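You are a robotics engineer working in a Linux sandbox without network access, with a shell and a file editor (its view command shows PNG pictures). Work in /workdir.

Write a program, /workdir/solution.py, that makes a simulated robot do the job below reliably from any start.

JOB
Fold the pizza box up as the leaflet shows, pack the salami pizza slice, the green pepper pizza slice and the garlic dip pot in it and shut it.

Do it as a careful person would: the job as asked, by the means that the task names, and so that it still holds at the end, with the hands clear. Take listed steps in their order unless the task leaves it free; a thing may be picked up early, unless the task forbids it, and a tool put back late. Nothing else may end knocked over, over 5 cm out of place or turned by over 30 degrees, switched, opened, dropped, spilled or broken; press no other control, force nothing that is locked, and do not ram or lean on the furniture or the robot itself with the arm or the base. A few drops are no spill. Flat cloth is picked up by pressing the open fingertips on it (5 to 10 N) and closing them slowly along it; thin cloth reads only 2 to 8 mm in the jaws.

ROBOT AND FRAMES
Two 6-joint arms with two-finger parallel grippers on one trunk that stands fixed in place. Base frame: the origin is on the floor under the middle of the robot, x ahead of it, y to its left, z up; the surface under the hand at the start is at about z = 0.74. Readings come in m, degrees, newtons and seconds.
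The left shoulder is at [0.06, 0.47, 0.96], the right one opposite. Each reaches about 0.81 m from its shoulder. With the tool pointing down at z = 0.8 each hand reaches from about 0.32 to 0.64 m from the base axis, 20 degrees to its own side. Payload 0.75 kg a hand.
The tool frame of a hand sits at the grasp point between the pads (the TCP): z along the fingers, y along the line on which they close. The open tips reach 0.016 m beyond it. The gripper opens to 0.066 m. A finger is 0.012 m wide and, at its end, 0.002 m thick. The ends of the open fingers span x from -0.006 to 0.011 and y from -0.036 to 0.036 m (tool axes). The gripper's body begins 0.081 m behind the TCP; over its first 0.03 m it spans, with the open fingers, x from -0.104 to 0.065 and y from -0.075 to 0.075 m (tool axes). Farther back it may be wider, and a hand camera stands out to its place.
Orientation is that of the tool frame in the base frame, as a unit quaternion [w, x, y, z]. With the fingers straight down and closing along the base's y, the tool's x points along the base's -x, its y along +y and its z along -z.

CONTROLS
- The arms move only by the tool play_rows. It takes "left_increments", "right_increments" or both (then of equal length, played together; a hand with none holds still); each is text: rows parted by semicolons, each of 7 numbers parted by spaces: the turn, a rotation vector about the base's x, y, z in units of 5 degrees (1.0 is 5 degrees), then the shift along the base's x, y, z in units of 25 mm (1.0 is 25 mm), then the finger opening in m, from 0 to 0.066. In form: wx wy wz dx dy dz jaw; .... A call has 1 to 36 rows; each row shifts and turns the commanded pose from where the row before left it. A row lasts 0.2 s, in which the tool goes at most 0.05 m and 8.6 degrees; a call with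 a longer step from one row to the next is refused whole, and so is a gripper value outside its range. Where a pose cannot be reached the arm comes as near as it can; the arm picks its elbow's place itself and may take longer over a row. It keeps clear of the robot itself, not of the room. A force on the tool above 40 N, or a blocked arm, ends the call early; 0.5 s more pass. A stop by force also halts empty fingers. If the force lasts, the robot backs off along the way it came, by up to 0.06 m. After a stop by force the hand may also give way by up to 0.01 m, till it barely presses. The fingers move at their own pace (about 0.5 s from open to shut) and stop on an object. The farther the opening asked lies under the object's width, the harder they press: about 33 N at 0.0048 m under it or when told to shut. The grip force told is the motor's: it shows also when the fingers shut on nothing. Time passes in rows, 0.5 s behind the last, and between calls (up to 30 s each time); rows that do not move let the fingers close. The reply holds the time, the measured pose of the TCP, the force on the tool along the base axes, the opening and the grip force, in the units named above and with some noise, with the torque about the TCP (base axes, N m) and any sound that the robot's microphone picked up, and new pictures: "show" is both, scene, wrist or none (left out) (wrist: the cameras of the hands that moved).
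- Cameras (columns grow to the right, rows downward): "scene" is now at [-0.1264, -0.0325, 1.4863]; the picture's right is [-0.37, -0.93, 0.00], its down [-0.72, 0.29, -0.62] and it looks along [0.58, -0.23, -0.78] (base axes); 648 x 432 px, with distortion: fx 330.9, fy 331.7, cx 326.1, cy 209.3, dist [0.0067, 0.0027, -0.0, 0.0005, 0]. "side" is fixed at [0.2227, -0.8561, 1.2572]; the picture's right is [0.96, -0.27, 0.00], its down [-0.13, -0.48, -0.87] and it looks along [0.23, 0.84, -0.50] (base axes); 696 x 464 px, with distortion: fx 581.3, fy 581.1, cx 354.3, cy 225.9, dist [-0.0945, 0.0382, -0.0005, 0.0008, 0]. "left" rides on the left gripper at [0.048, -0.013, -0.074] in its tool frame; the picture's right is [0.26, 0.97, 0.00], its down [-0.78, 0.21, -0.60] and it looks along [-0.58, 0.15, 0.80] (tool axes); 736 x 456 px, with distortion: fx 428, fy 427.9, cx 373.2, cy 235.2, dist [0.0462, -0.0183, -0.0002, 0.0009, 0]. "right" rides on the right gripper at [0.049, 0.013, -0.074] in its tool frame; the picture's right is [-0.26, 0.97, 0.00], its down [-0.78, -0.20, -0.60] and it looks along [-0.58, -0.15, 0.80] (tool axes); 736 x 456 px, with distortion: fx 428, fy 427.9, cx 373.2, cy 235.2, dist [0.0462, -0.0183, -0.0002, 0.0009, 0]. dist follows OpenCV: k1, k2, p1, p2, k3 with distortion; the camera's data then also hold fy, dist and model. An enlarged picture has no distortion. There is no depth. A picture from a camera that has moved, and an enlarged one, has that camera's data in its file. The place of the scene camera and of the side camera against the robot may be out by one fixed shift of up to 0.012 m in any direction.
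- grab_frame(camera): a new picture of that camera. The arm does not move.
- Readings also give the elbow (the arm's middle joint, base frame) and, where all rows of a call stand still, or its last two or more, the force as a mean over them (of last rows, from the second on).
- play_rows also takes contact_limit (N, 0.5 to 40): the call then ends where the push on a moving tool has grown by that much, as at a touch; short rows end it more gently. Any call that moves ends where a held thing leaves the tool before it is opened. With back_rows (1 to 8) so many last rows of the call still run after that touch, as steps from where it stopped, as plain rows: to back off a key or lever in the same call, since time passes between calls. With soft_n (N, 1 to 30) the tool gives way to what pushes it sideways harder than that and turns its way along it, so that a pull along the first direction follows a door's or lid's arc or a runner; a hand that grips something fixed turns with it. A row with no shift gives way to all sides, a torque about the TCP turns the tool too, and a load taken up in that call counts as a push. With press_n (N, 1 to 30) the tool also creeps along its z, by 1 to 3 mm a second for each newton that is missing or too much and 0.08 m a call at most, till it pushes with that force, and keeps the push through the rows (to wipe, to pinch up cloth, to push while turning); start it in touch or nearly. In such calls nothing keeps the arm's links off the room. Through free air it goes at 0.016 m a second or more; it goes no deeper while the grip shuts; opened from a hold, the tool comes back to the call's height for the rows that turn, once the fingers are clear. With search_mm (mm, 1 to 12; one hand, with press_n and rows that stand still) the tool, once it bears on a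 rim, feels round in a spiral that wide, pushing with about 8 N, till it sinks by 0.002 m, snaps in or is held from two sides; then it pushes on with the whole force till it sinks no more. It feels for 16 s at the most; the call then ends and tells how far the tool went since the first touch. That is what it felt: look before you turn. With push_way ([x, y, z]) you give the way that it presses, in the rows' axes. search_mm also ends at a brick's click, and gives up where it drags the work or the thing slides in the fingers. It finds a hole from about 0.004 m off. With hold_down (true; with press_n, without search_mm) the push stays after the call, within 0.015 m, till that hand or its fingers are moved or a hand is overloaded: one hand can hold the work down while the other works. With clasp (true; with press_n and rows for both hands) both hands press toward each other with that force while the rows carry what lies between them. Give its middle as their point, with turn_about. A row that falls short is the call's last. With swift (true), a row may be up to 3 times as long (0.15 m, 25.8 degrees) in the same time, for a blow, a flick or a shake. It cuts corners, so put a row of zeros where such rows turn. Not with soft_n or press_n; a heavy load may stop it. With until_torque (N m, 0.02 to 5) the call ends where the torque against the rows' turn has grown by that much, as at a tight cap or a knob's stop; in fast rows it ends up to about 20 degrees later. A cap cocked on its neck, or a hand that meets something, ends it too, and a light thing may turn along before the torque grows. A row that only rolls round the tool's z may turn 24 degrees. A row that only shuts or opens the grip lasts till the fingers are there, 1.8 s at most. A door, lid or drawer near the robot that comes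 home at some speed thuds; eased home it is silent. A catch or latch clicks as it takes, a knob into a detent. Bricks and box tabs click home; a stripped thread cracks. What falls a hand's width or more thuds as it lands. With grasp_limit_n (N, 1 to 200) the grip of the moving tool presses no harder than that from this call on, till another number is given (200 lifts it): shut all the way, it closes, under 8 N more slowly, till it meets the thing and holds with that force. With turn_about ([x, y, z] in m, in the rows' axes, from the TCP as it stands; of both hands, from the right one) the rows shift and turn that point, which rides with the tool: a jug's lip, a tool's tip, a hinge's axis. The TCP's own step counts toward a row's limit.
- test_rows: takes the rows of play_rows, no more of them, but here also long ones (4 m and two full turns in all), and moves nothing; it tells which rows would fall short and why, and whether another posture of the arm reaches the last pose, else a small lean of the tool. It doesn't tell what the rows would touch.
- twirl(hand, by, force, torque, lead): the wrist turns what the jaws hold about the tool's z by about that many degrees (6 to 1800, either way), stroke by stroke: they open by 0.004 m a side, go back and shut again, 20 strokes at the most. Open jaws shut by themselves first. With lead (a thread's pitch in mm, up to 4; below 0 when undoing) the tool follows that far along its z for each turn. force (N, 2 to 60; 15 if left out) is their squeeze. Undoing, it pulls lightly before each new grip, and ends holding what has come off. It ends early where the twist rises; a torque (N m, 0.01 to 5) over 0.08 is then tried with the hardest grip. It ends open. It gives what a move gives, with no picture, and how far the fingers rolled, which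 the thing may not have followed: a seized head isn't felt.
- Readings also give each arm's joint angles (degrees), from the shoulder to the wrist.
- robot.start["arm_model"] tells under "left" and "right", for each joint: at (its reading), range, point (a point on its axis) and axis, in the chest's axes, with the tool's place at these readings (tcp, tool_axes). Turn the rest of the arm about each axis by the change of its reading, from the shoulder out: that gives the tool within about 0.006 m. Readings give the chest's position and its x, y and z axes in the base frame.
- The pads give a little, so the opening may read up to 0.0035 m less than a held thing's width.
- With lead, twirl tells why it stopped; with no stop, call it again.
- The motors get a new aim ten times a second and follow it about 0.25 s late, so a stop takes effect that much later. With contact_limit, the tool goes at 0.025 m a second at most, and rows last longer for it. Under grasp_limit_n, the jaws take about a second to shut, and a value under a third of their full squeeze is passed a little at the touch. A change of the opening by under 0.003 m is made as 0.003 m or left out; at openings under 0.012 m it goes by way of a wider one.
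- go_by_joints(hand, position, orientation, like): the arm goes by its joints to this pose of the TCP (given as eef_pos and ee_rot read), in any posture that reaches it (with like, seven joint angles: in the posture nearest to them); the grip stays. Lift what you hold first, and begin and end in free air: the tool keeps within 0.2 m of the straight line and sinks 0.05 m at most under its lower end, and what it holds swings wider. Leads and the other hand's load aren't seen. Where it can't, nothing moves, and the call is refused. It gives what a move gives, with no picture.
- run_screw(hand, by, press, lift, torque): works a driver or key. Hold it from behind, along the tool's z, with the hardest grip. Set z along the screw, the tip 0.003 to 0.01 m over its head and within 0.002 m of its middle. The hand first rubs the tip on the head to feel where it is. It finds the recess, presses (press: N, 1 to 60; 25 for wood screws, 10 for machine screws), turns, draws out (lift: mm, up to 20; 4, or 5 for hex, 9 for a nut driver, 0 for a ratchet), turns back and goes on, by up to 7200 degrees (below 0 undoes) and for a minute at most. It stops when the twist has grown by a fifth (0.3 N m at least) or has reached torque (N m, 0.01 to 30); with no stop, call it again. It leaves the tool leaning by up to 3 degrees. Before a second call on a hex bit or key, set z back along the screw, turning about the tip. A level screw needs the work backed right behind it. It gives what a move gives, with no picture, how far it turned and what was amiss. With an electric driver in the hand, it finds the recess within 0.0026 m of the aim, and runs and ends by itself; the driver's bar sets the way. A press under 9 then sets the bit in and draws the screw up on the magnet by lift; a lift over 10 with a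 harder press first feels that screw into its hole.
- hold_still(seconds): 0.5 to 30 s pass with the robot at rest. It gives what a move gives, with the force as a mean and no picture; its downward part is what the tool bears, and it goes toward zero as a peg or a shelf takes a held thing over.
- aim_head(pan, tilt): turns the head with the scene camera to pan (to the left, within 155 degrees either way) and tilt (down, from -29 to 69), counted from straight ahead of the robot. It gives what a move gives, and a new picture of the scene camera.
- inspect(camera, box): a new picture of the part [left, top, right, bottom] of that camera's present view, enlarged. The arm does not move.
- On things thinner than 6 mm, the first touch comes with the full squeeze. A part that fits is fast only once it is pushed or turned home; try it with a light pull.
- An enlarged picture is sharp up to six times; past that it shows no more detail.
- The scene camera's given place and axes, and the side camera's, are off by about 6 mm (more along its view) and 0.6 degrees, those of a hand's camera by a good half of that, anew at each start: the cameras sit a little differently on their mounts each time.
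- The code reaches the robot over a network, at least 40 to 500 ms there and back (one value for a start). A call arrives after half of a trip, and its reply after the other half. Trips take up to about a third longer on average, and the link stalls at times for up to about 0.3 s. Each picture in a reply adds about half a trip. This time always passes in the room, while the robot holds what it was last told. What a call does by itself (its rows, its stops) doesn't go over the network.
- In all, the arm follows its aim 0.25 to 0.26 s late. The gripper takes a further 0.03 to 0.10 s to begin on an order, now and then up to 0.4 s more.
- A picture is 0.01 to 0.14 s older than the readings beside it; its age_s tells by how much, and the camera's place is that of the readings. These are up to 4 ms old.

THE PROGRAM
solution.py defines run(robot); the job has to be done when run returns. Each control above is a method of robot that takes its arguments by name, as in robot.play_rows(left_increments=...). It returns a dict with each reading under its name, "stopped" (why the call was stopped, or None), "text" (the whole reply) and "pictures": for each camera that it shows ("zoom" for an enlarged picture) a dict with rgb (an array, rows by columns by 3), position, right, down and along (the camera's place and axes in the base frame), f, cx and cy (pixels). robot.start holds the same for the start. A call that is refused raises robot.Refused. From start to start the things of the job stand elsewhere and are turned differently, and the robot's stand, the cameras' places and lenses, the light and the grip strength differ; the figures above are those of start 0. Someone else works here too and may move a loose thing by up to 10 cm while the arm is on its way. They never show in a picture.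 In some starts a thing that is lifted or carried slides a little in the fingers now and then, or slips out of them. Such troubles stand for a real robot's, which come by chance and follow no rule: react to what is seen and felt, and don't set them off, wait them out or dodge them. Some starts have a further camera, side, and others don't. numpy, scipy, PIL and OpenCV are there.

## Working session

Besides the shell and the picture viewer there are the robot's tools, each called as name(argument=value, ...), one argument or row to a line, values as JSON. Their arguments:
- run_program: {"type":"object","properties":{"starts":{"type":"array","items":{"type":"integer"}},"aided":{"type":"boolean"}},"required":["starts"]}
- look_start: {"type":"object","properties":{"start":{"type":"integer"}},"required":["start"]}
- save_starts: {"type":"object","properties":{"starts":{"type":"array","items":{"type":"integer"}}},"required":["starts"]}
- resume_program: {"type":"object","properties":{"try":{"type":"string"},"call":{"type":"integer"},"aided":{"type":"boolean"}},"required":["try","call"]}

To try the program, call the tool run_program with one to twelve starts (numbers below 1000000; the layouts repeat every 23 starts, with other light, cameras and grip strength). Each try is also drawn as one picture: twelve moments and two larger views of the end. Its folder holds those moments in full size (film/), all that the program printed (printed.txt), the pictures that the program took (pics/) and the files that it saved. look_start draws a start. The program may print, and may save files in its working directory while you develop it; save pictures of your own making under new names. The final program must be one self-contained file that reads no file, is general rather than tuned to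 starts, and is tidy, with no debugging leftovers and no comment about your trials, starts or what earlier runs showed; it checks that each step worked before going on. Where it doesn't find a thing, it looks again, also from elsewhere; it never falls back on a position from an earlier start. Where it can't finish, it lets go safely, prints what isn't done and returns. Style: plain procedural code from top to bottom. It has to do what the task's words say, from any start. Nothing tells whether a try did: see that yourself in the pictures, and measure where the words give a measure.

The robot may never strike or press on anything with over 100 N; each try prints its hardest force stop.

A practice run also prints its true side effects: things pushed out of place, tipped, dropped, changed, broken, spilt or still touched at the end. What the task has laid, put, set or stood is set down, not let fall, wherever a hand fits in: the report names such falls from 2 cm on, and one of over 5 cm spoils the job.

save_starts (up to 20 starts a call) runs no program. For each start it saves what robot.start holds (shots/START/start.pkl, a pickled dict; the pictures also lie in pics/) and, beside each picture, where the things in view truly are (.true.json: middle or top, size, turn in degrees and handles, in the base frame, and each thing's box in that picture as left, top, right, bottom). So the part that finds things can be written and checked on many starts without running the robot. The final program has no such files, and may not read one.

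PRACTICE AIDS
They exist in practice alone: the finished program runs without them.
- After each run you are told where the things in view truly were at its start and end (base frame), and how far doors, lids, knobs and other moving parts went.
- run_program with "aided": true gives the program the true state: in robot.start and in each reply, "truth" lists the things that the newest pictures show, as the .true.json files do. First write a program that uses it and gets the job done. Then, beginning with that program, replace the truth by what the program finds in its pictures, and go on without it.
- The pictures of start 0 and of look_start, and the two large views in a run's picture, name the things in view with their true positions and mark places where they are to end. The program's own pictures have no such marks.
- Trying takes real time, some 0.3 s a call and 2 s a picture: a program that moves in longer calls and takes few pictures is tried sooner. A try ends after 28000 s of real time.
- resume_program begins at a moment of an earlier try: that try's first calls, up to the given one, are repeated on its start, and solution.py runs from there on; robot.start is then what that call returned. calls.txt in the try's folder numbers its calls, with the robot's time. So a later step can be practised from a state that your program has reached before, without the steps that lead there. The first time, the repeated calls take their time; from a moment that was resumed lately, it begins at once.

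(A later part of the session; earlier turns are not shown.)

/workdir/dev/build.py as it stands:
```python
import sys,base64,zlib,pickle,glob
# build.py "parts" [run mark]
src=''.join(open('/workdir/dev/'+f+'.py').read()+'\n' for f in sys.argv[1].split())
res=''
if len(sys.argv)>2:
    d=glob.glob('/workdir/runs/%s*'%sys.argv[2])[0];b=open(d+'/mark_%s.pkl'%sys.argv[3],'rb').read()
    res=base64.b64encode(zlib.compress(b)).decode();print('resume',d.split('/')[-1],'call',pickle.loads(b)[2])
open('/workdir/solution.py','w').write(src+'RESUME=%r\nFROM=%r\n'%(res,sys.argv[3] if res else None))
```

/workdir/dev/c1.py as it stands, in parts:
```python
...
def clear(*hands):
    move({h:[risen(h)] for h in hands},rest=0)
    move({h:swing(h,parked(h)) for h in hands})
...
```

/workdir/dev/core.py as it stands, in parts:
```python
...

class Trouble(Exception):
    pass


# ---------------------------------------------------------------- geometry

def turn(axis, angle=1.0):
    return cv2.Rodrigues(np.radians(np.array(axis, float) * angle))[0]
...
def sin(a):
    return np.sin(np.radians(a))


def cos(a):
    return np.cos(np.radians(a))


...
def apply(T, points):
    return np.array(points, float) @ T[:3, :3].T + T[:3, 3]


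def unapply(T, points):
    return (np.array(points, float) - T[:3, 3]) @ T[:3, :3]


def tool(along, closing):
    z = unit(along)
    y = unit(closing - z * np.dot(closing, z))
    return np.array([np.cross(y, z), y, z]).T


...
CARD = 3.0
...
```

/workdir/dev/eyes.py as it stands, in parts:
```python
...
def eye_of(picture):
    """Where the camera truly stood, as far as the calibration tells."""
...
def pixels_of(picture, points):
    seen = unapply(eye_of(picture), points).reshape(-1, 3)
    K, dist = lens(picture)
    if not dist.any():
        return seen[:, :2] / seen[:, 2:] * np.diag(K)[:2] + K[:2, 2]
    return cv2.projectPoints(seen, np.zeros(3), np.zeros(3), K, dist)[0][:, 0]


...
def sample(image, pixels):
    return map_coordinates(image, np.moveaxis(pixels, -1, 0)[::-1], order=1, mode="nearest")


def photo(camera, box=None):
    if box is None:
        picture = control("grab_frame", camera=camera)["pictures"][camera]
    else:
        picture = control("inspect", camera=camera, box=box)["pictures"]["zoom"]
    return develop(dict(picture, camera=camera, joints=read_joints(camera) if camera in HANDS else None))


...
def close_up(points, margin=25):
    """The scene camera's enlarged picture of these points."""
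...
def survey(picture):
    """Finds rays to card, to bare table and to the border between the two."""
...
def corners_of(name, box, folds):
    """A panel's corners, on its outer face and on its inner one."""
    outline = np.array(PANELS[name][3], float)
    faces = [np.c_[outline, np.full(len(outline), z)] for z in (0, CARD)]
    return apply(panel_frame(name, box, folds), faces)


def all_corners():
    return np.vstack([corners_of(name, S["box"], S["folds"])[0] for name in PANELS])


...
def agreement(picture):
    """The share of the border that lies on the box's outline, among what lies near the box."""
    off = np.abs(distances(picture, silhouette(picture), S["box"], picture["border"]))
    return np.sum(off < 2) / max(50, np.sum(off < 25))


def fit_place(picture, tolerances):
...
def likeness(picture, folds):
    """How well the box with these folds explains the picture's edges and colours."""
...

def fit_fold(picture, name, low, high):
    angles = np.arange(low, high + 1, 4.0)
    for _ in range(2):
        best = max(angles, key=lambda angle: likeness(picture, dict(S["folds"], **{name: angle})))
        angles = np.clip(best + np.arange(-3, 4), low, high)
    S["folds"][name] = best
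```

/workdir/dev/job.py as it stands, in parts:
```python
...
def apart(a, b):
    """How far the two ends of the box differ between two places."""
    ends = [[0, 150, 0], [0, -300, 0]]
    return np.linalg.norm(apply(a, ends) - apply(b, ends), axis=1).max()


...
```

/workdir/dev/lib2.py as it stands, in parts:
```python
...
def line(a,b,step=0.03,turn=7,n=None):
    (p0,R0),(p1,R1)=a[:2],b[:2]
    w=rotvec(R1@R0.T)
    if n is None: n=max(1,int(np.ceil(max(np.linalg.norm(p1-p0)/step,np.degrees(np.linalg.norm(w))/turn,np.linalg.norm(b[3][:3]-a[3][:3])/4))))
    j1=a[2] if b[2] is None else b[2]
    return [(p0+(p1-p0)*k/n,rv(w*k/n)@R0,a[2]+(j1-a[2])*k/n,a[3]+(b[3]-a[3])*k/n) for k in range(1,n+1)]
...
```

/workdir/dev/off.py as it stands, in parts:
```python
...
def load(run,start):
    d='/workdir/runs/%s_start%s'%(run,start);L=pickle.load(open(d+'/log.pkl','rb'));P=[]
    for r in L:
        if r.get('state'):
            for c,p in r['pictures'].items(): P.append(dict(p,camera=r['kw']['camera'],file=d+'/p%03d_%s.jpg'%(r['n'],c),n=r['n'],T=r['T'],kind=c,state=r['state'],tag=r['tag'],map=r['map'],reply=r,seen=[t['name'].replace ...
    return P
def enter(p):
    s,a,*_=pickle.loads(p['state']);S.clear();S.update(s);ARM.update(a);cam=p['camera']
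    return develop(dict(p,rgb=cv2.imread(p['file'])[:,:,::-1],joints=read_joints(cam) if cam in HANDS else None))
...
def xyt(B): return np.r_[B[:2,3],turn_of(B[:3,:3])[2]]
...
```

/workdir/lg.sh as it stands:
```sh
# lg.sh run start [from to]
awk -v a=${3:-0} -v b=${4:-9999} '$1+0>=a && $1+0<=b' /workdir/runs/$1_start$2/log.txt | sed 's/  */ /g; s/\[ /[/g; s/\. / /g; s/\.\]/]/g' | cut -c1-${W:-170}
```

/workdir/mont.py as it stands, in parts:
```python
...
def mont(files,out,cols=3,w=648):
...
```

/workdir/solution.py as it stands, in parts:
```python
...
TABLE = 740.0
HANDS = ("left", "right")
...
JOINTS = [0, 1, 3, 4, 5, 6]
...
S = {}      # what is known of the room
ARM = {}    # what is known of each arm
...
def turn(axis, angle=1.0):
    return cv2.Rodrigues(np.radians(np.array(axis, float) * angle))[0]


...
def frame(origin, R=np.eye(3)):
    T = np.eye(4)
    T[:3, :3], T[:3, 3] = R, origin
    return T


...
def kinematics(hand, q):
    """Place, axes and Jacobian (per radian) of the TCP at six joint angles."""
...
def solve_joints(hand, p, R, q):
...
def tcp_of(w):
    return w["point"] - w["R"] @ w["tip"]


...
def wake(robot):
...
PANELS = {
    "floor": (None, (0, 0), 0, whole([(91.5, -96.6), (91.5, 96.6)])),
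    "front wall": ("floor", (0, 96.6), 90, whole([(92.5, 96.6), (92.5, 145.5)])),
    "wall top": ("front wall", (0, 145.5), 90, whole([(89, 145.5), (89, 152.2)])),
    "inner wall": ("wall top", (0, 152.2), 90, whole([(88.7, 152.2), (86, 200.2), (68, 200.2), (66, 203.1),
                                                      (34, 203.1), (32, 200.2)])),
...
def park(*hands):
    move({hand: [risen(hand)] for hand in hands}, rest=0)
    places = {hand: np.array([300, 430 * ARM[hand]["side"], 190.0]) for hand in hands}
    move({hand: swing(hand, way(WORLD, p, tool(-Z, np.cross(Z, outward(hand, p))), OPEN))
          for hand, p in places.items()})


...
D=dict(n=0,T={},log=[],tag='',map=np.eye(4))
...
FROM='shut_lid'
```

```bash
cd /workdir; grep -h -E "STOP|>>" runs/039_start*/log.txt | cut -c1-210 | sed 's/^[0-9]* //' | sort | uniq -c | sort -rn | head -30; for s in 4 7 9 12 21; do sh lg.sh 039 $s | grep -B1 -A1 -E "heard" | cut -c1-120; echo; done
```

```text
      5 >> heard: click, click
      1 STOP stopped in row 5 (right hand): the force on the tool passed its limit 
      1 STOP stopped in row 4 (left hand): the force on the tool passed its limit a
      1 >> right hand out of reach, approached as far as the arm can: row 26 (row 26: joint 2 at its end (1 is at the shoulder); short by 0.01 m and 2.0 degrees)
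      1 >> right hand out of reach, approached as far as the arm can: row 1 (row 1: joint 2 at its end (1 is at the shoulder); short by 0.036 m and 6.0 degrees)
256 clamp l [-2 -1.7 3.2] F [-12 -5 -12] gap 8.2 box 0 1 -0 90.0 70.8 109.4 89.6 89.6 90.0 90.0
259 >> heard: click, click
260 drag l [-4.3 2.1 1.5] F [-9 1 11] gap 25.7 box -2 2 2 89.6 80.4 100.0 89.6 89.6 90.0 90.0

265 clamp l [-1.1 -0.7 2.3] F [-11 -6 -8] gap 8.6 box 1 1 1 90.0 70.2 109.8 89.6 89.6 90.1 90.1
267 >> heard: click, click
269 drag l [-3.2 0.3 0.8] F [-12 -1 11] gap 26.4 box 0 3 1 89.6 80.3 100.1 89.6 89.6 90.1 90.1

265 clamp l [-1.4 -1.3 4.4] F [-14 -8 -8] gap 8.6 box -1 1 1 90.0 70.4 109.7 89.6 89.6 90.1 90.1
267 >> heard: click, click
269 drag l [-3.5 3 3.3] F [-13 -4 9] gap 26.5 box -2 2 1 89.6 80.2 100.2 89.6 89.6 90.1 90.1

241 clamp l [0.4 -1.3 3.6] F [-14 -9 -7] gap 8.0 box 1 3 0 90.0 69.6 110.6 89.6 89.6 90.1 90.1
243 >> heard: click, click
245 drag l [-0.7 3.6 2.4] F [-13 -1 10] gap 26.0 box -2 5 1 89.6 80.3 100.2 89.6 89.6 90.1 90.1

262 clamp l [-1.2 -0.8 2.5] F [-12 -7 -8] gap 8.6 box 0 1 0 90.0 70.3 109.8 89.6 89.6 90.2 90.2
264 >> heard: click, click
266 drag l [-3.5 1.5 1.6] F [-12 1 12] gap 26.2 box -1 3 1 89.6 80.2 100.2 89.6 89.6 90.2 90.2
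```

```bash
cd /workdir; sh lg.sh 039 2 | cut -c1-150 | head -16; echo; sh lg.sh 039 7 40 84 | cut -c1-150;echo; python3 tr.py 039 2 44 62 lr "" | cut -c1-220
```

```text
0 MARK calibrate
43 cal [409.2 114.5 -35.3] [-0.6 -0.1 0.3 -0.6 2.4 0.6] [1.6 0.2 -0.4 -2.3 -1 -1.5] [97 100 100 97 93 100 99 100 97 95 80 98 100 95 93 86 90 100]
43 MARK fold_sides
47 look [409.2 114.5 -35.1] vis [0.2 0.2 -0.3] 0.99 {}
53 look [419.1 124.7 -18.1] vis [0.1 0 -0.2] 0.96 {}
58 look [419.1 124.7 -18.1] vis [0.3 0.1 -0.2] 0.94 {}
64 look [418.1 124.7 -11.1] vis [0.6 -0.2 0.1] 0.95 {}
67 look [418.1 124.7 -11.1] vis [0.7 -0.2 0.1] 0.94 {}
73 look [418.1 125.7 -8.1] vis [0.9 -0.1 0.2] 0.99 {}
76 look [418.1 125.7 -8.1] vis [1.1 -0 0.2] 0.98 {}
82 look [419 126.7 -6.1] vis [0.6 -0.4 0 ] 1.00 {}
82 TROUBLE the blank could not be slid into place
82 END {}

43 cal [433.5 89.7 13.4] [0.5 0.4 -0.4 -3.4 0.2 0.3] [-0.4 0 -0.2 2.8 -2.1 -0.8] [100 100 100 100 99 100 100 100 100 100 91 99 100 100 99 100 93 100]
43 MARK fold_sides
47 look [433.5 89.7 13.4] vis [0.2 -0 -0 ] 1.00 {}
53 look [412.3 112.5 4.4] vis [-0 0.7 0.3] 1.00 {}
56 look [412.3 112.5 4.4] vis [-0.1 0.6 0.3] 1.00 {}
62 look [409.3 117.5 2.4] vis [0 0.6 0.2] 1.00 {}
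65 look [409.3 117.5 2.4] vis [0.1 0.6 0.2] 1.00 {}
71 look [409.3 117.5 2.4] vis [0.2 0.6 0.1] 1.00 {}
74 look [409.3 117.5 2.4] vis [0.3 0.6 0.1] 1.00 {}
80 look [409.3 118.5 2.4] vis [-0.7 0.6 -0.5] 1.00 {}
84 look [409.3 118.5 1.4] vis [0.2 0.3 0.4] 1.00 {}

44 l [-2 28 112] miss [2 2 -2] F [-10 0 1] ff [0 0 0] r [34 -237 107] miss [-0 0 3] F [-1 -8 1] ff [0 0 0] [409 115 -35]
45 l [-2 29 18] miss [2 1 -6] F [1 -0 3] ff [0 0 0] r [35 -239 9] miss [-1 2 3] F [0 2 2] ff [0 0 0] [409 115 -35]
46 l [-1 28 12] miss [1 2 0] F [-2 -0 3] ff [0 0 0] r [34 -235 12] miss [0 -2 0] F [0 2 -6] ff [0 0 0] [409 115 -35]
48 l [1 29 4] miss [-1 1 -1] F [-5 -1 12] ff [0 0 -9] r [34 -233 4] miss [-0 -4 -1] F [1 -0 17] ff [0 0 -9] [409 115 -35]
49 l [-15 27 4] miss [-2 -4 -1] F [4 -0 4] ff [0 0 -9] r [87 -214 4] miss [12 -6 -1] F [-11 -11 20] ff [0 0 -9] [419 125 -18]
50 l [-13 27 15] miss [-2 -0 0] F [4 -2 -7] ff [0 0 0] r [86 -216 8] miss [1 1 7] F [5 6 -7] ff [0 0 0] [419 125 -18]
51 l [-13 26 111] miss [-2 1 -1] F [-2 0 -5] ff [0 0 0] r [87 -214 105] miss [0 -0 5] F [0 -0 -5] ff [0 0 0] [419 125 -18]
52 l [-204 251 196] miss [-4 2 -6] F [8 1 0] ff [0 0 0] r [60 -564 194] miss [-0 -0 -4] F [4 3 0] ff [0 0 0] [419 125 -18]
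54 l [1 29 110] miss [-0 1 0] F [-9 2 2] ff [0 0 0] r [35 -235 109] miss [-0 -2 1] F [-5 -7 1] ff [0 0 0] [419 125 -18]
55 l [0 30 13] miss [0 0 -1] F [3 0 3] ff [0 0 0] r [33 -237 8] miss [1 -0 4] F [1 1 3] ff [0 0 0] [419 125 -18]
56 l [0 30 13] miss [0 0 -1] F [4 -1 2] ff [0 0 0] r [33 -238 9] miss [1 1 3] F [5 10 -5] ff [0 0 0] [419 125 -18]
57 l [-0 30 13] miss [0 0 -1] F [2 -0 2] ff [0 0 0] r [33 -238 11] miss [1 1 1] F [0 1 -5] ff [0 0 0] [419 125 -18]
59 l [-1 30 4] miss [1 1 -1] F [-6 4 19] ff [0 0 -9] r [34 -237 4] miss [1 0 -1] F [-2 -4 16] ff [0 0 -9] [419 125 -18]
60 l [-9 28 4] miss [-4 -4 -1] F [6 -1 5] ff [0 0 -9] r [65 -227 3] miss [7 -4 -0] F [-12 -11 18] ff [0 0 -9] [418 126 -11]
61 l [-6 28 14] miss [-3 1 1] F [7 -3 -6] ff [0 0 0] r [65 -227 11] miss [-0 1 4] F [5 7 -5] ff [0 0 0] [418 125 -11]
62 l [-7 27 110] miss [-2 1 0] F [-0 -1 -5] ff [0 0 0] r [66 -226 109] miss [-1 -0 1] F [-0 -1 -6] ff [0 0 0] [418 125 -11]
```

```bash
cd /workdir/dev; cat > feas.py <<'E'
# worst margins of a piece of the job for several places of the box
import sys,os,pickle,numpy as np
os.makedirs('/tmp/dry',exist_ok=True);os.chdir('/tmp/dry')
g={};exec(open('/workdir/solution.py').read(),g);globals().update({k:v for k,v in g.items() if not k.startswith('__')})
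st0=pickle.load(open('/workdir/shots/15/start.pkl','rb'))
BODY=np.array([(x,y,z) for x in(-30,30) for y in(-75,75) for z in(-105,-81)]+[(-110,y,z) for y in(-25,25) for z in(-135,-81)]+[(65,y,z) for y in(-20,20) for z in(-90,-64)]+[(x,y,-230) for x in(-30,30) for y in(-30,30)],float)
W={}
def row_for(h,w):
    q=solve_joints(h,tcp_of(w),w['R'],ARM[h]['q']);ARM[h]['q']=q;ARM[h]['aim']=w
    p,R,_=kinematics(h,q);rg=np.array(ARM[h]['model']['range'])[JOINTS];m=np.r_[q-rg[:,0],rg[:,1]-q];B=BODY@R.T+p
    o=W.setdefault(h[0],dict(lim=(999,0),q4=99,x=0,tab=999,el=999))
    o['lim']=min(o['lim'],(m.min(),m.argmin()%6));o['q4']=min(o['q4'],abs(q[4]));o['el']=min(o['el'],q[2]);o['x']=max(o['x'],(B[:,0]-0.4*B[:,2]).max());o['tab']=min(o['tab'],B[:,2].min(),(B[B[:,0]<195,2]-90).min(initial=999))
    x=Rotation.from_matrix(R).as_quat();q7=np.zeros(7);q7[JOINTS]=q
    S['reply'].update({h+'_eef_pos':(p+Z*TABLE)/1000,h+'_ee_rot':[x[3],*x[:3]],h+'_joint angles':q7,h+'_finger_gap':max(2,w['jaw'])/1000})
    return ''
g.update(row_for=row_for,control=lambda name,**kw:dict(stopped=None,pictures={},text=''),note=lambda *a:None,mark=lambda n:None,FROM=None);D['dry']=1
class Rb: start=st0
wake(Rb)
for pl in eval(sys.argv[1]):
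    S['box']=frame([*pl[:2],0],turn(Z,pl[2]));S['folds']={p:0 for p in PANELS};park(*HANDS);W.clear()
    exec(sys.argv[2],g)
    print(pl,' | '.join('%s lim %d(j%d) elbow %d q4 %d x %d tab %d'%(h,*o['lim'],o['el'],o['q4'],o['x'],o['tab']) for h,o in sorted(W.items())))
E
python3 build.py "core eyes job hooks aid"
python3 feas.py "[(x,y,t) for x in(370,390,410,430) for y in(115,150) for t in(-10,0,10)]" "hold('right',(0,-25,35,OPEN),22);fold_up('far side','left',49.1,(0,42),7,159)"
echo; python3 feas.py "[(x,y,t) for x in(405,415) for y in(90,105,120) for t in(-5,0,5)]" "hold('left',(15,-2,30,OPEN),22);fold_up('near side','right',49.1,(0,-68),7,159,flip=1)"
```

```text
(370, 115, -10) l lim 10(j1) elbow 45 q4 60 x 556 tab 43 | r lim 16(j1) elbow 68 q4 26 x 398 tab 34
(370, 115, 0) l lim 14(j1) elbow 54 q4 52 x 541 tab 43 | r lim 13(j1) elbow 63 q4 34 x 417 tab 34
(370, 115, 10) l lim 18(j1) elbow 63 q4 45 x 528 tab 43 | r lim 10(j1) elbow 55 q4 43 x 433 tab 34
(370, 150, -10) l lim 15(j1) elbow 56 q4 60 x 556 tab 43 | r lim 10(j1) elbow 55 q4 31 x 399 tab 34
(370, 150, 0) l lim 19(j1) elbow 63 q4 52 x 541 tab 43 | r lim 7(j1) elbow 49 q4 39 x 417 tab 34
(370, 150, 10) l lim 22(j1) elbow 70 q4 45 x 528 tab 43 | r lim 2(j1) elbow 38 q4 49 x 433 tab 34
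(390, 115, -10) l lim 5(j1) elbow 32 q4 63 x 576 tab 43 | r lim 14(j1) elbow 63 q4 29 x 418 tab 34
(390, 115, 0) l lim 10(j1) elbow 45 q4 55 x 561 tab 43 | r lim 11(j1) elbow 58 q4 37 x 437 tab 34
(390, 115, 10) l lim 15(j1) elbow 55 q4 47 x 548 tab 43 | r lim 7(j1) elbow 49 q4 47 x 453 tab 34
(390, 150, -10) l lim 12(j1) elbow 47 q4 62 x 576 tab 43 | r lim 7(j1) elbow 49 q4 35 x 418 tab 34
(390, 150, 0) l lim 15(j1) elbow 55 q4 55 x 561 tab 43 | r lim 4(j1) elbow 42 q4 43 x 437 tab 34
(390, 150, 10) l lim 19(j1) elbow 63 q4 47 x 548 tab 43 | r lim -2(j1) elbow 27 q4 54 x 453 tab 34
(410, 115, -10) l lim -52(j1) elbow 2 q4 68 x 618 tab -214 | r lim 11(j1) elbow 58 q4 32 x 438 tab 34
(410, 115, 0) l lim -268(j1) elbow 32 q4 28 x 581 tab -193 | r lim 8(j1) elbow 52 q4 40 x 457 tab 34
(410, 115, 10) l lim 11(j1) elbow 46 q4 50 x 568 tab 43 | r lim 3(j1) elbow 41 q4 51 x 473 tab 34
(410, 150, -10) l lim 7(j1) elbow 36 q4 65 x 596 tab 43 | r lim 4(j1) elbow 43 q4 38 x 438 tab 34
(410, 150, 0) l lim 11(j1) elbow 46 q4 58 x 581 tab 43 | r lim 0(j1) elbow 32 q4 48 x 457 tab 34
(410, 150, 10) l lim 15(j1) elbow 56 q4 50 x 568 tab 43 | r lim -10(j1) elbow 11 q4 62 x 472 tab 34
(430, 115, -10) l lim -48(j1) elbow 2 q4 68 x 619 tab -197 | r lim 8(j1) elbow 52 q4 35 x 458 tab 34
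(430, 115, 0) l lim -19260(j1) elbow 2 q4 99 x 714 tab -505 | r lim 5(j1) elbow 44 q4 44 x 477 tab 34
(430, 115, 10) l lim -11233(j4) elbow 107 q4 99 x 654 tab -193 | r lim -1(j1) elbow 29 q4 56 x 493 tab 34
(430, 150, -10) l lim -8597(j4) elbow 73 q4 99 x 671 tab -193 | r lim 0(j1) elbow 33 q4 43 x 458 tab 34
(430, 150, 0) l lim -6198(j4) elbow 358 q4 99 x 740 tab -175 | r lim -16(j1) elbow 2 q4 63 x 477 tab 34
(430, 150, 10) l lim -7155(j4) elbow 191 q4 99 x 639 tab -47 | r lim -6(j1) elbow 18 q4 60 x 483 tab 35

(405, 90, -5) l lim 27(j1) elbow 89 q4 37 x 470 tab 42 | r lim 12(j1) elbow 50 q4 17 x 374 tab -16
(405, 90, 0) l lim 28(j1) elbow 91 q4 34 x 464 tab 42 | r lim 14(j1) elbow 55 q4 15 x 370 tab 18
(405, 90, 5) l lim 29(j1) elbow 93 q4 30 x 458 tab 42 | r lim 16(j1) elbow 59 q4 14 x 380 tab 49
(405, 105, -5) l lim 28(j1) elbow 91 q4 37 x 470 tab 42 | r lim 9(j1) elbow 41 q4 19 x 381 tab -16
(405, 105, 0) l lim 29(j1) elbow 94 q4 33 x 464 tab 42 | r lim 11(j1) elbow 48 q4 17 x 375 tab 18
(405, 105, 5) l lim 30(j1) elbow 96 q4 30 x 458 tab 42 | r lim 13(j1) elbow 52 q4 16 x 380 tab 49
(405, 120, -5) l lim 29(j1) elbow 94 q4 37 x 470 tab 42 | r lim 4(j1) elbow 29 q4 21 x 391 tab -16
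(405, 120, 0) l lim 30(j1) elbow 96 q4 33 x 464 tab 42 | r lim 7(j1) elbow 38 q4 19 x 382 tab 18
(405, 120, 5) l lim 31(j1) elbow 98 q4 30 x 458 tab 42 | r lim 10(j1) elbow 44 q4 18 x 380 tab 49
(415, 90, -5) l lim 26(j1) elbow 86 q4 38 x 480 tab 42 | r lim 11(j1) elbow 48 q4 17 x 377 tab 49
(415, 90, 0) l lim 27(j1) elbow 89 q4 35 x 474 tab 42 | r lim 14(j1) elbow 53 q4 15 x 380 tab 49
(415, 90, 5) l lim 28(j1) elbow 91 q4 31 x 468 tab 42 | r lim 15(j1) elbow 57 q4 15 x 390 tab 49
(415, 105, -5) l lim 27(j1) elbow 89 q4 38 x 480 tab 42 | r lim 7(j1) elbow 39 q4 19 x 384 tab 49
(415, 105, 0) l lim 28(j1) elbow 91 q4 35 x 474 tab 42 | r lim 10(j1) elbow 45 q4 18 x 380 tab 49
(415, 105, 5) l lim 29(j1) elbow 94 q4 31 x 468 tab 42 | r lim 12(j1) elbow 50 q4 17 x 390 tab 49
(415, 120, -5) l lim 28(j1) elbow 92 q4 38 x 480 tab 42 | r lim 2(j1) elbow 24 q4 22 x 398 tab 49
(415, 120, 0) l lim 29(j1) elbow 94 q4 34 x 474 tab 42 | r lim 6(j1) elbow 35 q4 20 x 386 tab 49
(415, 120, 5) l lim 30(j1) elbow 96 q4 31 x 468 tab 42 | r lim 8(j1) elbow 42 q4 19 x 390 tab 49
```

```bash
cd /workdir; python3 - <<'E'
exec(open('/workdir/dev/off.py').read())
F=[]
for s in (7,12,21):
    P=load('039',s);k=[i for i,p in enumerate(P) if p['tag'].startswith('salami')][0];F+=[P[k]['file'],P[k+1]['file'],P[k+2]['file']]
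    k=[i for i,p in enumerate(P) if p['tag'].startswith('garlic')][0];F+=[P[k+1]['file']]
mont(F,'/workdir/m.png',4,480)
E
```

```text
(no output)
```

View /workdir/m.png

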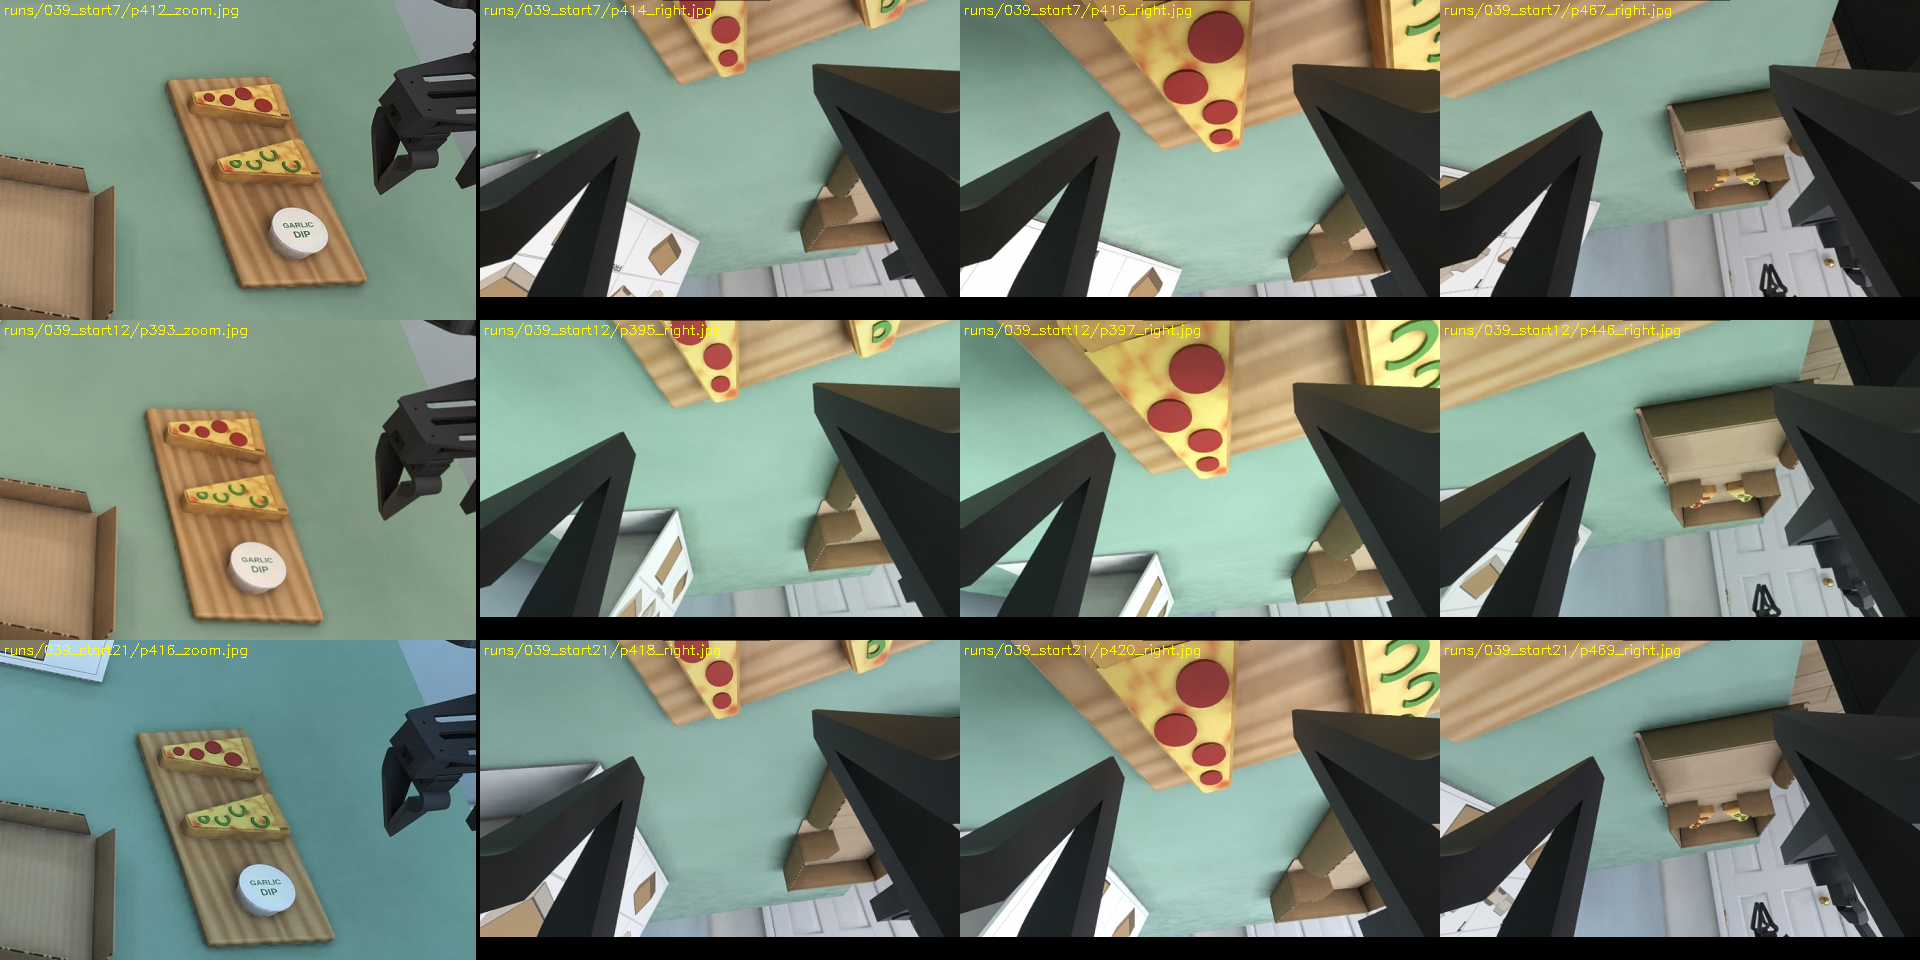

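```bash
cd /workdir; cat > dev/k4.py <<'E'
exec(open('/workdir/dev/off.py').read())
NAMES=['salami pizza slice','green pepper pizza slice','garlic dip pot']
def rect(q,T,w=70,h=45,sc=3):
    g=np.stack(np.meshgrid(np.arange(-w,w,1/sc),np.arange(h,-h,-1/sc)),-1);pts=apply(T,np.dstack([g,np.zeros(g.shape[:2])]))
    px=pixels_of(q,pts).reshape(*g.shape).astype(np.float32)
    return px
ims=[]
for s in (4,7,9,12,21):
    P=load('039',s);p=[p for p in P if p['tag'].startswith('salami')][0];q=enter(p);row=[]
    tb,cd=S['colours']['scene'];print(s,'table',tb*100,'card',cd*100,'light80',np.percentile(q['light'],80))
    for n in NAMES:
        t=p['T'][n];c=apply(p['map'],np.array(t['centre'])*1000-Z*TABLE);T=frame([c[0],c[1],12+(22 if 'pot' in n else 16)],turn(Z,t['yaw']))
        px=rect(q,T);im=cv2.remap(q['rgb'][:,:,::-1].copy(),px,None,cv2.INTER_CUBIC)
        for x in range(-60,61,20): cv2.line(im,(210+3*x,0),(210+3*x,12),(255,0,0),1);cv2.line(im,(210+3*x,132),(210+3*x,138),(255,0,0),1)
        for y in range(-40,41,20): cv2.line(im,(0,135+3*y),(12,135+3*y),(255,0,0),1);cv2.line(im,(207,135+3*y),(213,135+3*y),(255,0,0),1)
        row.append(im)
    h=(q['hue']-cd);f=np.dstack([128+h[...,1]*200,q['light']*0+128,128+h[...,0]*200]).clip(0,255).astype(np.uint8)
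    row.append(cv2.resize(f,(420,270)));ims.append(np.hstack(row))
cv2.imwrite('/workdir/m.png',np.vstack(ims))
E
python3 dev/k4.py
```

```text
4 table [-22.6  -3.1] card [  9.4 -11.3] light80 160.61272
7 table [-16.7 -11.3] card [ 15.5 -20.5] light80 148.34328
9 table [-23.1  -6.7] card [ 10.3 -16. ] light80 145.96281
12 table [-14.  -14.6] card [ 17.3 -23.4] light80 152.12653
21 table [-37.3   2.1] card [-3.4 -7.4] light80 137.6282
```

View /workdir/m.png

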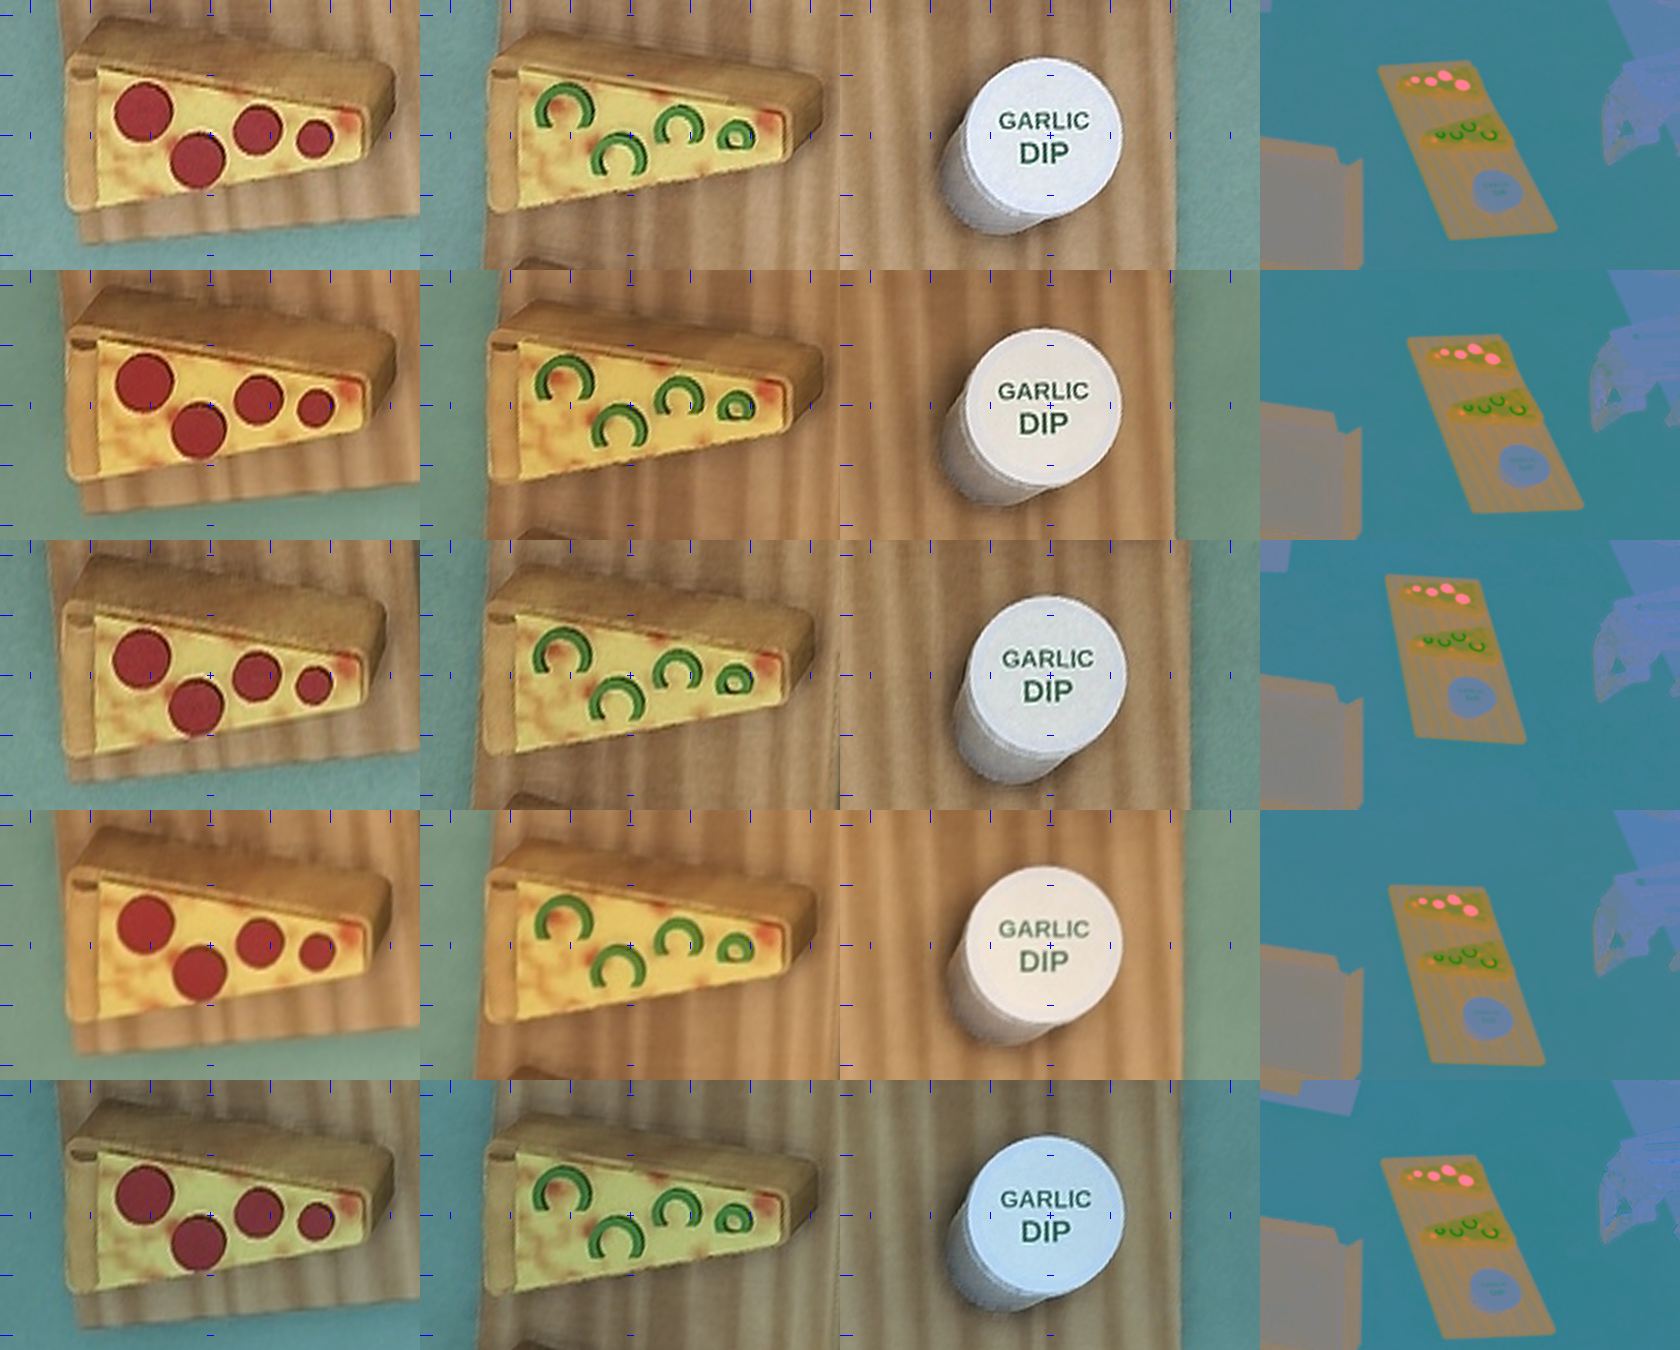

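```bash
cd /workdir; cat > dev/k5.py <<'E'
exec(open('/workdir/dev/off.py').read())
np.set_printoptions(precision=2)
for s in (4,7,9,12,21):
    P=load('039',s);p=[p for p in P if p['tag'].startswith('salami')][0];q=enter(p);tb,cd=S['colours']['scene'];o=[]
    def at(n,pts,z):
        t=p['T'][n];c=apply(p['map'],np.array(t['centre'])*1000-Z*TABLE);T=frame([c[0],c[1],12+z],turn(Z,t['yaw']));px=pixels_of(q,apply(T,[[*v,0] for v in pts]))
        return np.median(np.c_[sample(q['hue'][...,0],px)-cd[0],sample(q['hue'][...,1],px)-cd[1],sample(q['light'],px)/np.median(q['light'])],0)
    a,b,c='salami pizza slice','green pepper pizza slice','garlic dip pot'
    print(s,'cheese',at(a,[(-30,-10),(-20,-8),(2,8),(12,-10),(-33,-2)],16),'sal',at(a,[(-22,8),(-4,-8),(16,2)],16),'pep',at(b,[(-22,16),(-30,8),(-4,0),(16,9),(35,4)],16),'crust',at(a,[(-42,0),(-42,10)],16),'side',at(a,[(0,27),(20,22)],16),'board',at(c,[(0,40),(10,38),(30,20),(20,35)],22),'pot',at(c,[(0,18),(0,-18),(-18,-8)],22))
P=load('039',12)
for p in P:
    if p['tag'].startswith('garlic'): t=p['T']['garlic dip pot'];S['reply']=p['reply'];print(p['n'],t['centre'],t['yaw'],'garlic dip pot' in p['seen'])
E
python3 dev/k5.py
```

```text
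4 cheese [ 0.05 -0.37  1.16] sal [0.82 0.14 0.62] pep [-0.38 -0.61  0.62] crust [ 0.11 -0.29  1.05] side [ 0.21 -0.32  0.74] board [ 0.12 -0.16  0.86] pot [-0.13  0.14  1.54]
7 cheese [ 0.08 -0.43  1.18] sal [0.87 0.15 0.62] pep [-0.28 -0.69  0.65] crust [ 0.12 -0.34  1.06] side [ 0.24 -0.34  0.69] board [ 0.14 -0.17  0.83] pot [-0.13  0.16  1.61]
9 cheese [ 0.07 -0.34  1.24] sal [0.81 0.16 0.63] pep [-0.15 -0.47  0.91] crust [ 0.11 -0.3   1.03] side [ 0.21 -0.31  0.74] board [ 0.12 -0.16  0.86] pot [-0.13  0.16  1.6 ]
12 cheese [ 0.07 -0.41  1.14] sal [0.84 0.13 0.63] pep [-0.19 -0.61  0.77] crust [ 0.11 -0.31  1.05] side [ 0.23 -0.36  0.7 ] board [ 0.11 -0.19  0.88] pot [-0.12  0.16  1.6 ]
21 cheese [ 0.08 -0.39  1.12] sal [0.87 0.18 0.61] pep [-0.2  -0.52  0.81] crust [ 0.12 -0.3   1.03] side [ 0.21 -0.31  0.71] board [ 0.11 -0.16  0.87] pot [-0.12  0.16  1.66]
444 [0.329, -0.379, 0.763] -86.0 True
446 [0.329, -0.379, 0.763] -86.0 True
448 [0.411, -0.348, 0.763] -86.0 True
454 [0.41, -0.348, 0.763] -86.0 True
460 [0.353, 0.142, 0.769] -92.0 True
465 [0.353, 0.141, 0.754] -92.0 True
468 [0.353, 0.141, 0.754] -92.0 True
```

```bash
cd /workdir/dev; python3 - <<'E'
s=open('eyes.py').read()
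s=s[:s.index('def fit_fold(')]
s+='''def fit_folds(picture, names, guesses):
    """Improves each guess at these folds, one fold after the other, and keeps the likeliest."""
    def score(folds):
        return likeness(picture, folds)

    found = []
    for guess in guesses:
        folds = dict(S["folds"], **dict(zip(names, guess)))
        for changes in (np.arange(-24, 25, 4.0), np.arange(-3, 4.0)):
            for name in names:
                folds = max((dict(folds, **{name: folds[name] + change}) for change in sorted(changes, key=abs)), key=score)
        found.append(folds)
    S["folds"] = max(found, key=score)


def locate(picture):
    """Fits the box's place, from near where it was and, if need be, from farther off."""
    start, found = S["box"], []
    for tolerances in ([3, 1], [8, 3, 1], [40, 15, 6, 3, 1]):
        S["box"] = start
        fit_place(picture, tolerances)
        found.append((agreement(picture), len(found), S["box"]))
        if found[-1][0] > 0.8 and apart(start, S["box"]) < 4:
            break
    share, _, S["box"] = max(found)
    return share


def look(names=(), guesses=()):
    """Measures where the box is and, given guesses at them, how far the named panels are folded."""
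    for _ in range(2):
        flat = [corners_of(name, S["box"], dict.fromkeys(PANELS, 0))[0] for name in PANELS]
        picture = survey(close_up(np.vstack([all_corners(), *flat]), 40))
        share = locate(picture)
        if names:
            fit_folds(picture, names, guesses)
            share = locate(picture)
        seen(picture,names,share)
        if share > 0.6:
            return
        fit_place(survey(dict(photo("scene"), pitch=4)), [40, 10])
    raise Mishap("the box was lost from sight")


# Hues, as they differ from the card's, and how much they vary.
CHEESE, WHITE = ((0.07, -0.39), 0.1), ((-0.13, 0.15), 0.1)
SALAMI, PEPPER = ((0.85, 0.15), 0.25), ((-0.35, -0.62), 0.25)
TOPPINGS = [(-24, 8, 9.5), (-6.3, -8.3, 9), (14, 2, 8), (33, -1, 6.3)]
BOARD = 12.0


def spot_food(picture, name, region):
    """Matches a thing's top to the picture, laid flat over a region. Returns the match and the thing's frame."""
    top = 22 if "pot" in name else 16
    (x0, x1), (y0, y1) = region
    xs, ys = np.mgrid[x0:x1, y0:y1]
    pixels = pixels_of(picture, np.dstack([xs, ys, np.full(xs.shape, BOARD + top)])).reshape(*xs.shape, 2)
    table, card = S["colours"][picture["camera"]]
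    hue, light = (cv2.remap(picture[k], pixels.astype(np.float32), None, cv2.INTER_LINEAR) for k in ("hue", "light"))
    dx, dy = np.mgrid[-55:56, -55:56]

    def share(colour, mask, weight=1):
        like = np.exp(-0.5 * (((hue - card - colour[0]) / colour[1]) ** 2).sum(2)) * weight * (light > 0)
        return cv2.filter2D(like.astype(np.float32), -1, mask / mask.sum(), borderType=cv2.BORDER_CONSTANT)

    def match(heading):
        x, y = dx * cos(heading) + dy * sin(heading), dy * cos(heading) - dx * sin(heading)
        if "pot" in name:
            bright, r = np.clip(2 * light / np.median(picture["light"]) - 2, 0, 1), np.hypot(x, y)
            scores = share(WHITE, r < 26, bright) - 2 * share(WHITE, (r > 27) & (r < 36), bright)
        else:
            rim = np.min([np.hypot(x - a, y - b) - r for a, b, r in TOPPINGS], axis=0)
            colour, topping = (SALAMI, rim < 0) if "salami" in name else (PEPPER, (rim < 0) & (rim > -3.5))
            cheese = (np.abs(y) < 15.7 - 0.175 * x) & (np.abs(x - 4) < 43) & ~topping
            scores = np.sqrt(np.maximum(0, share(CHEESE, cheese) * share(colour, topping)))
        return scores.max(), heading, scores.argmax()

    score, heading, index = match(90)
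    if "pot" not in name:
        heading = max(map(match, range(-90, 270, 10)))[1]
        score, heading, index = max(map(match, range(heading - 6, heading + 7)))
    spot, eye = np.array([xs.flat[index], ys.flat[index], BOARD + top]), eye_of(picture)[:3, 3]
    x, y, _ = unapply(S["box"], spot)
    beside = share((table - card, 0.1), np.abs(np.hypot(dx, dy) - 45) < 8).flat[index]
    level = CARD if abs(x) < 95 and -330 < y < 100 else 0 if beside > 0.6 else BOARD
    spot = eye + (spot - eye) * (eye[2] - level - top) / (eye[2] - spot[2])
    return score, frame(spot - top * Z, turn(Z, heading))
'''
open('eyes.py','w').write(s)
s=open('core.py').read()
s=s.replace('''class Trouble(Exception):
    pass
''','''class Trouble(Exception):
    """The job cannot go on."""


class Mishap(Trouble):
    """A move went wrong; it is worth another try."""
''')
s=s.replace('''def tool(along, closing):''','''def apart(a, b, points=((0, 150, 0), (0, -300, 0))):
    """How far these points, by default the blank's two ends, differ between two frames."""
    return np.linalg.norm(apply(a, points) - apply(b, points), axis=1).max()


def tool(along, closing):''')
open('core.py','w').write(s)
E
cat > k6.py <<'E'
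exec(open('/workdir/dev/off.py').read())
NAMES=['salami pizza slice','green pepper pizza slice','garlic dip pot']
def one(s):
    P=load('039',s);out=[]
    for p in P:
        if p['kind']!='zoom' or p['tag'][:5] not in('salam','green','garli'): continue
        q=enter(p);food=p['reply']['kw']['box'][0]>380;o='%d %d %s'%(s,p['n'],'board' if food else 'box  ');t0=time.time()
        for n in NAMES:
            sc,T=spot_food(q,n,((220,700),(-600,220)));t=p['T'][n];c=apply(p['map'],np.array(t['centre'])*1000-Z*TABLE)
            there=(c[1]<-200)==food
            o+=' | %.2f '%sc+('%s z%d %d'%(T[:2,3]-c[:2],T[2,3],0 if 'pot' in n else xyt(T)[2]-t['yaw']) if there else '-')
        out.append(o+' %.1fs'%(time.time()-t0))
    return out
from multiprocessing import Pool
cv2.setNumThreads(1)
for o in Pool(2).map(one,[4,7,9,12,21]): print('\n'.join(o))
E
OMP_NUM_THREADS=1 python3 k6.py
```

```text
4 409 board | 0.65 [0.4 1. ] z12 -1 | 0.68 [-0.7  2.4] z12 1 | 0.84 [-1.8  1.9] z12 0 5.8s
4 434 box   | 0.62 [0.3 3.6] z3 0 | 0.22 - | 0.00 - 5.7s
4 435 board | 0.05 - | 0.68 [-0.7  2.4] z12 1 | 0.84 [-1.8  2.9] z12 0 5.9s
4 461 box   | 0.62 [0.3 3.6] z3 0 | 0.64 [-0.8  3.2] z3 1 | 0.01 - 5.9s
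4 462 board | 0.02 - | 0.06 - | 0.83 [-1.8  2.9] z12 0 6.1s
4 489 box   | 0.62 [0.3 3.6] z3 0 | 0.64 [-0.8  3.2] z3 1 | 0.87 [-0.8  0.5] z3 0 6.0s
7 412 board | 0.66 [0.  1.7] z12 0 | 0.69 [-0.   2.3] z12 1 | 0.85 [-1.1  2.9] z12 0 5.9s
7 440 box   | 0.63 [-0.   2.7] z3 -1 | 0.24 - | 0.00 - 6.2s
7 441 board | 0.05 - | 0.69 [-0.   2.3] z12 1 | 0.86 [-1.1  2.9] z12 0 6.2s
7 464 box   | 0.63 [-0.   2.7] z3 0 | 0.67 [-1.   2.4] z3 0 | 0.01 - 6.1s
7 465 board | 0.03 - | 0.07 - | 0.85 [-1.1  2.9] z12 0 6.3s
7 493 box   | 0.63 [-0.   2.7] z3 -1 | 0.67 [-0.   3.4] z3 1 | 0.90 [-1.   0.7] z3 0 6.0s
9 413 board | 0.63 [2.4 0.9] z12 -1 | 0.67 [1.4 1.6] z12 0 | 0.83 [-0.6  1.4] z12 0 5.8s
9 440 box   | 0.63 [2.  3.5] z3 -1 | 0.23 - | 0.01 - 6.0s
9 441 board | 0.05 - | 0.67 [1.4 1.6] z12 0 | 0.83 [-0.6  1.4] z12 0 6.0s
9 464 box   | 0.63 [2.  3.5] z3 -1 | 0.65 [-0.   3.4] z3 1 | 0.01 - 5.9s
9 465 board | 0.02 - | 0.06 - | 0.83 [-0.6  1.4] z12 0 6.1s
9 489 box   | 0.63 [2.  3.5] z3 -1 | 0.65 [-0.   3.4] z3 1 | 0.89 [0.1 1.6] z3 0 5.5s
12 393 board | 0.63 [1.  2.4] z12 -1 | 0.67 [-0.1  1.7] z12 0 | 0.87 [-0.1  2. ] z12 0 5.8s
12 417 box   | 0.60 [0.  2.9] z3 0 | 0.24 - | 0.01 - 6.1s
12 418 board | 0.05 - | 0.67 [-0.1  1.7] z12 0 | 0.87 [-1.1  2. ] z12 0 5.9s
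12 443 box   | 0.60 [0.  2.9] z3 0 | 0.63 [-1.1  3.3] z3 0 | 0.01 - 5.9s
12 444 board | 0.02 - | 0.08 - | 0.87 [-1.1  2. ] z12 0 6.0s
12 468 box   | 0.60 [0.  2.9] z3 0 | 0.64 [-0.1  3.3] z3 0 | 0.90 [-1.2  0.7] z3 0 5.6s
21 416 board | 0.68 [1.1 1.6] z12 0 | 0.70 [0.1 1.9] z12 0 | 0.87 [-1.   2.1] z12 0 5.5s
21 442 box   | 0.65 [0.1 3. ] z3 -1 | 0.23 - | 0.03 - 5.7s
21 443 board | 0.05 - | 0.71 [0.1 1.9] z12 0 | 0.87 [-1.   2.1] z12 0 5.5s
21 466 box   | 0.66 [0.1 3. ] z3 -1 | 0.69 [-1.   2.4] z3 0 | 0.01 - 5.8s
21 467 board | 0.02 - | 0.06 - | 0.87 [-1.   2.1] z12 0 5.3s
21 493 box   | 0.65 [0.1 3. ] z3 -1 | 0.68 [-1.   2.4] z3 0 | 0.90 [-1.2  0.8] z3 0 5.7s
```

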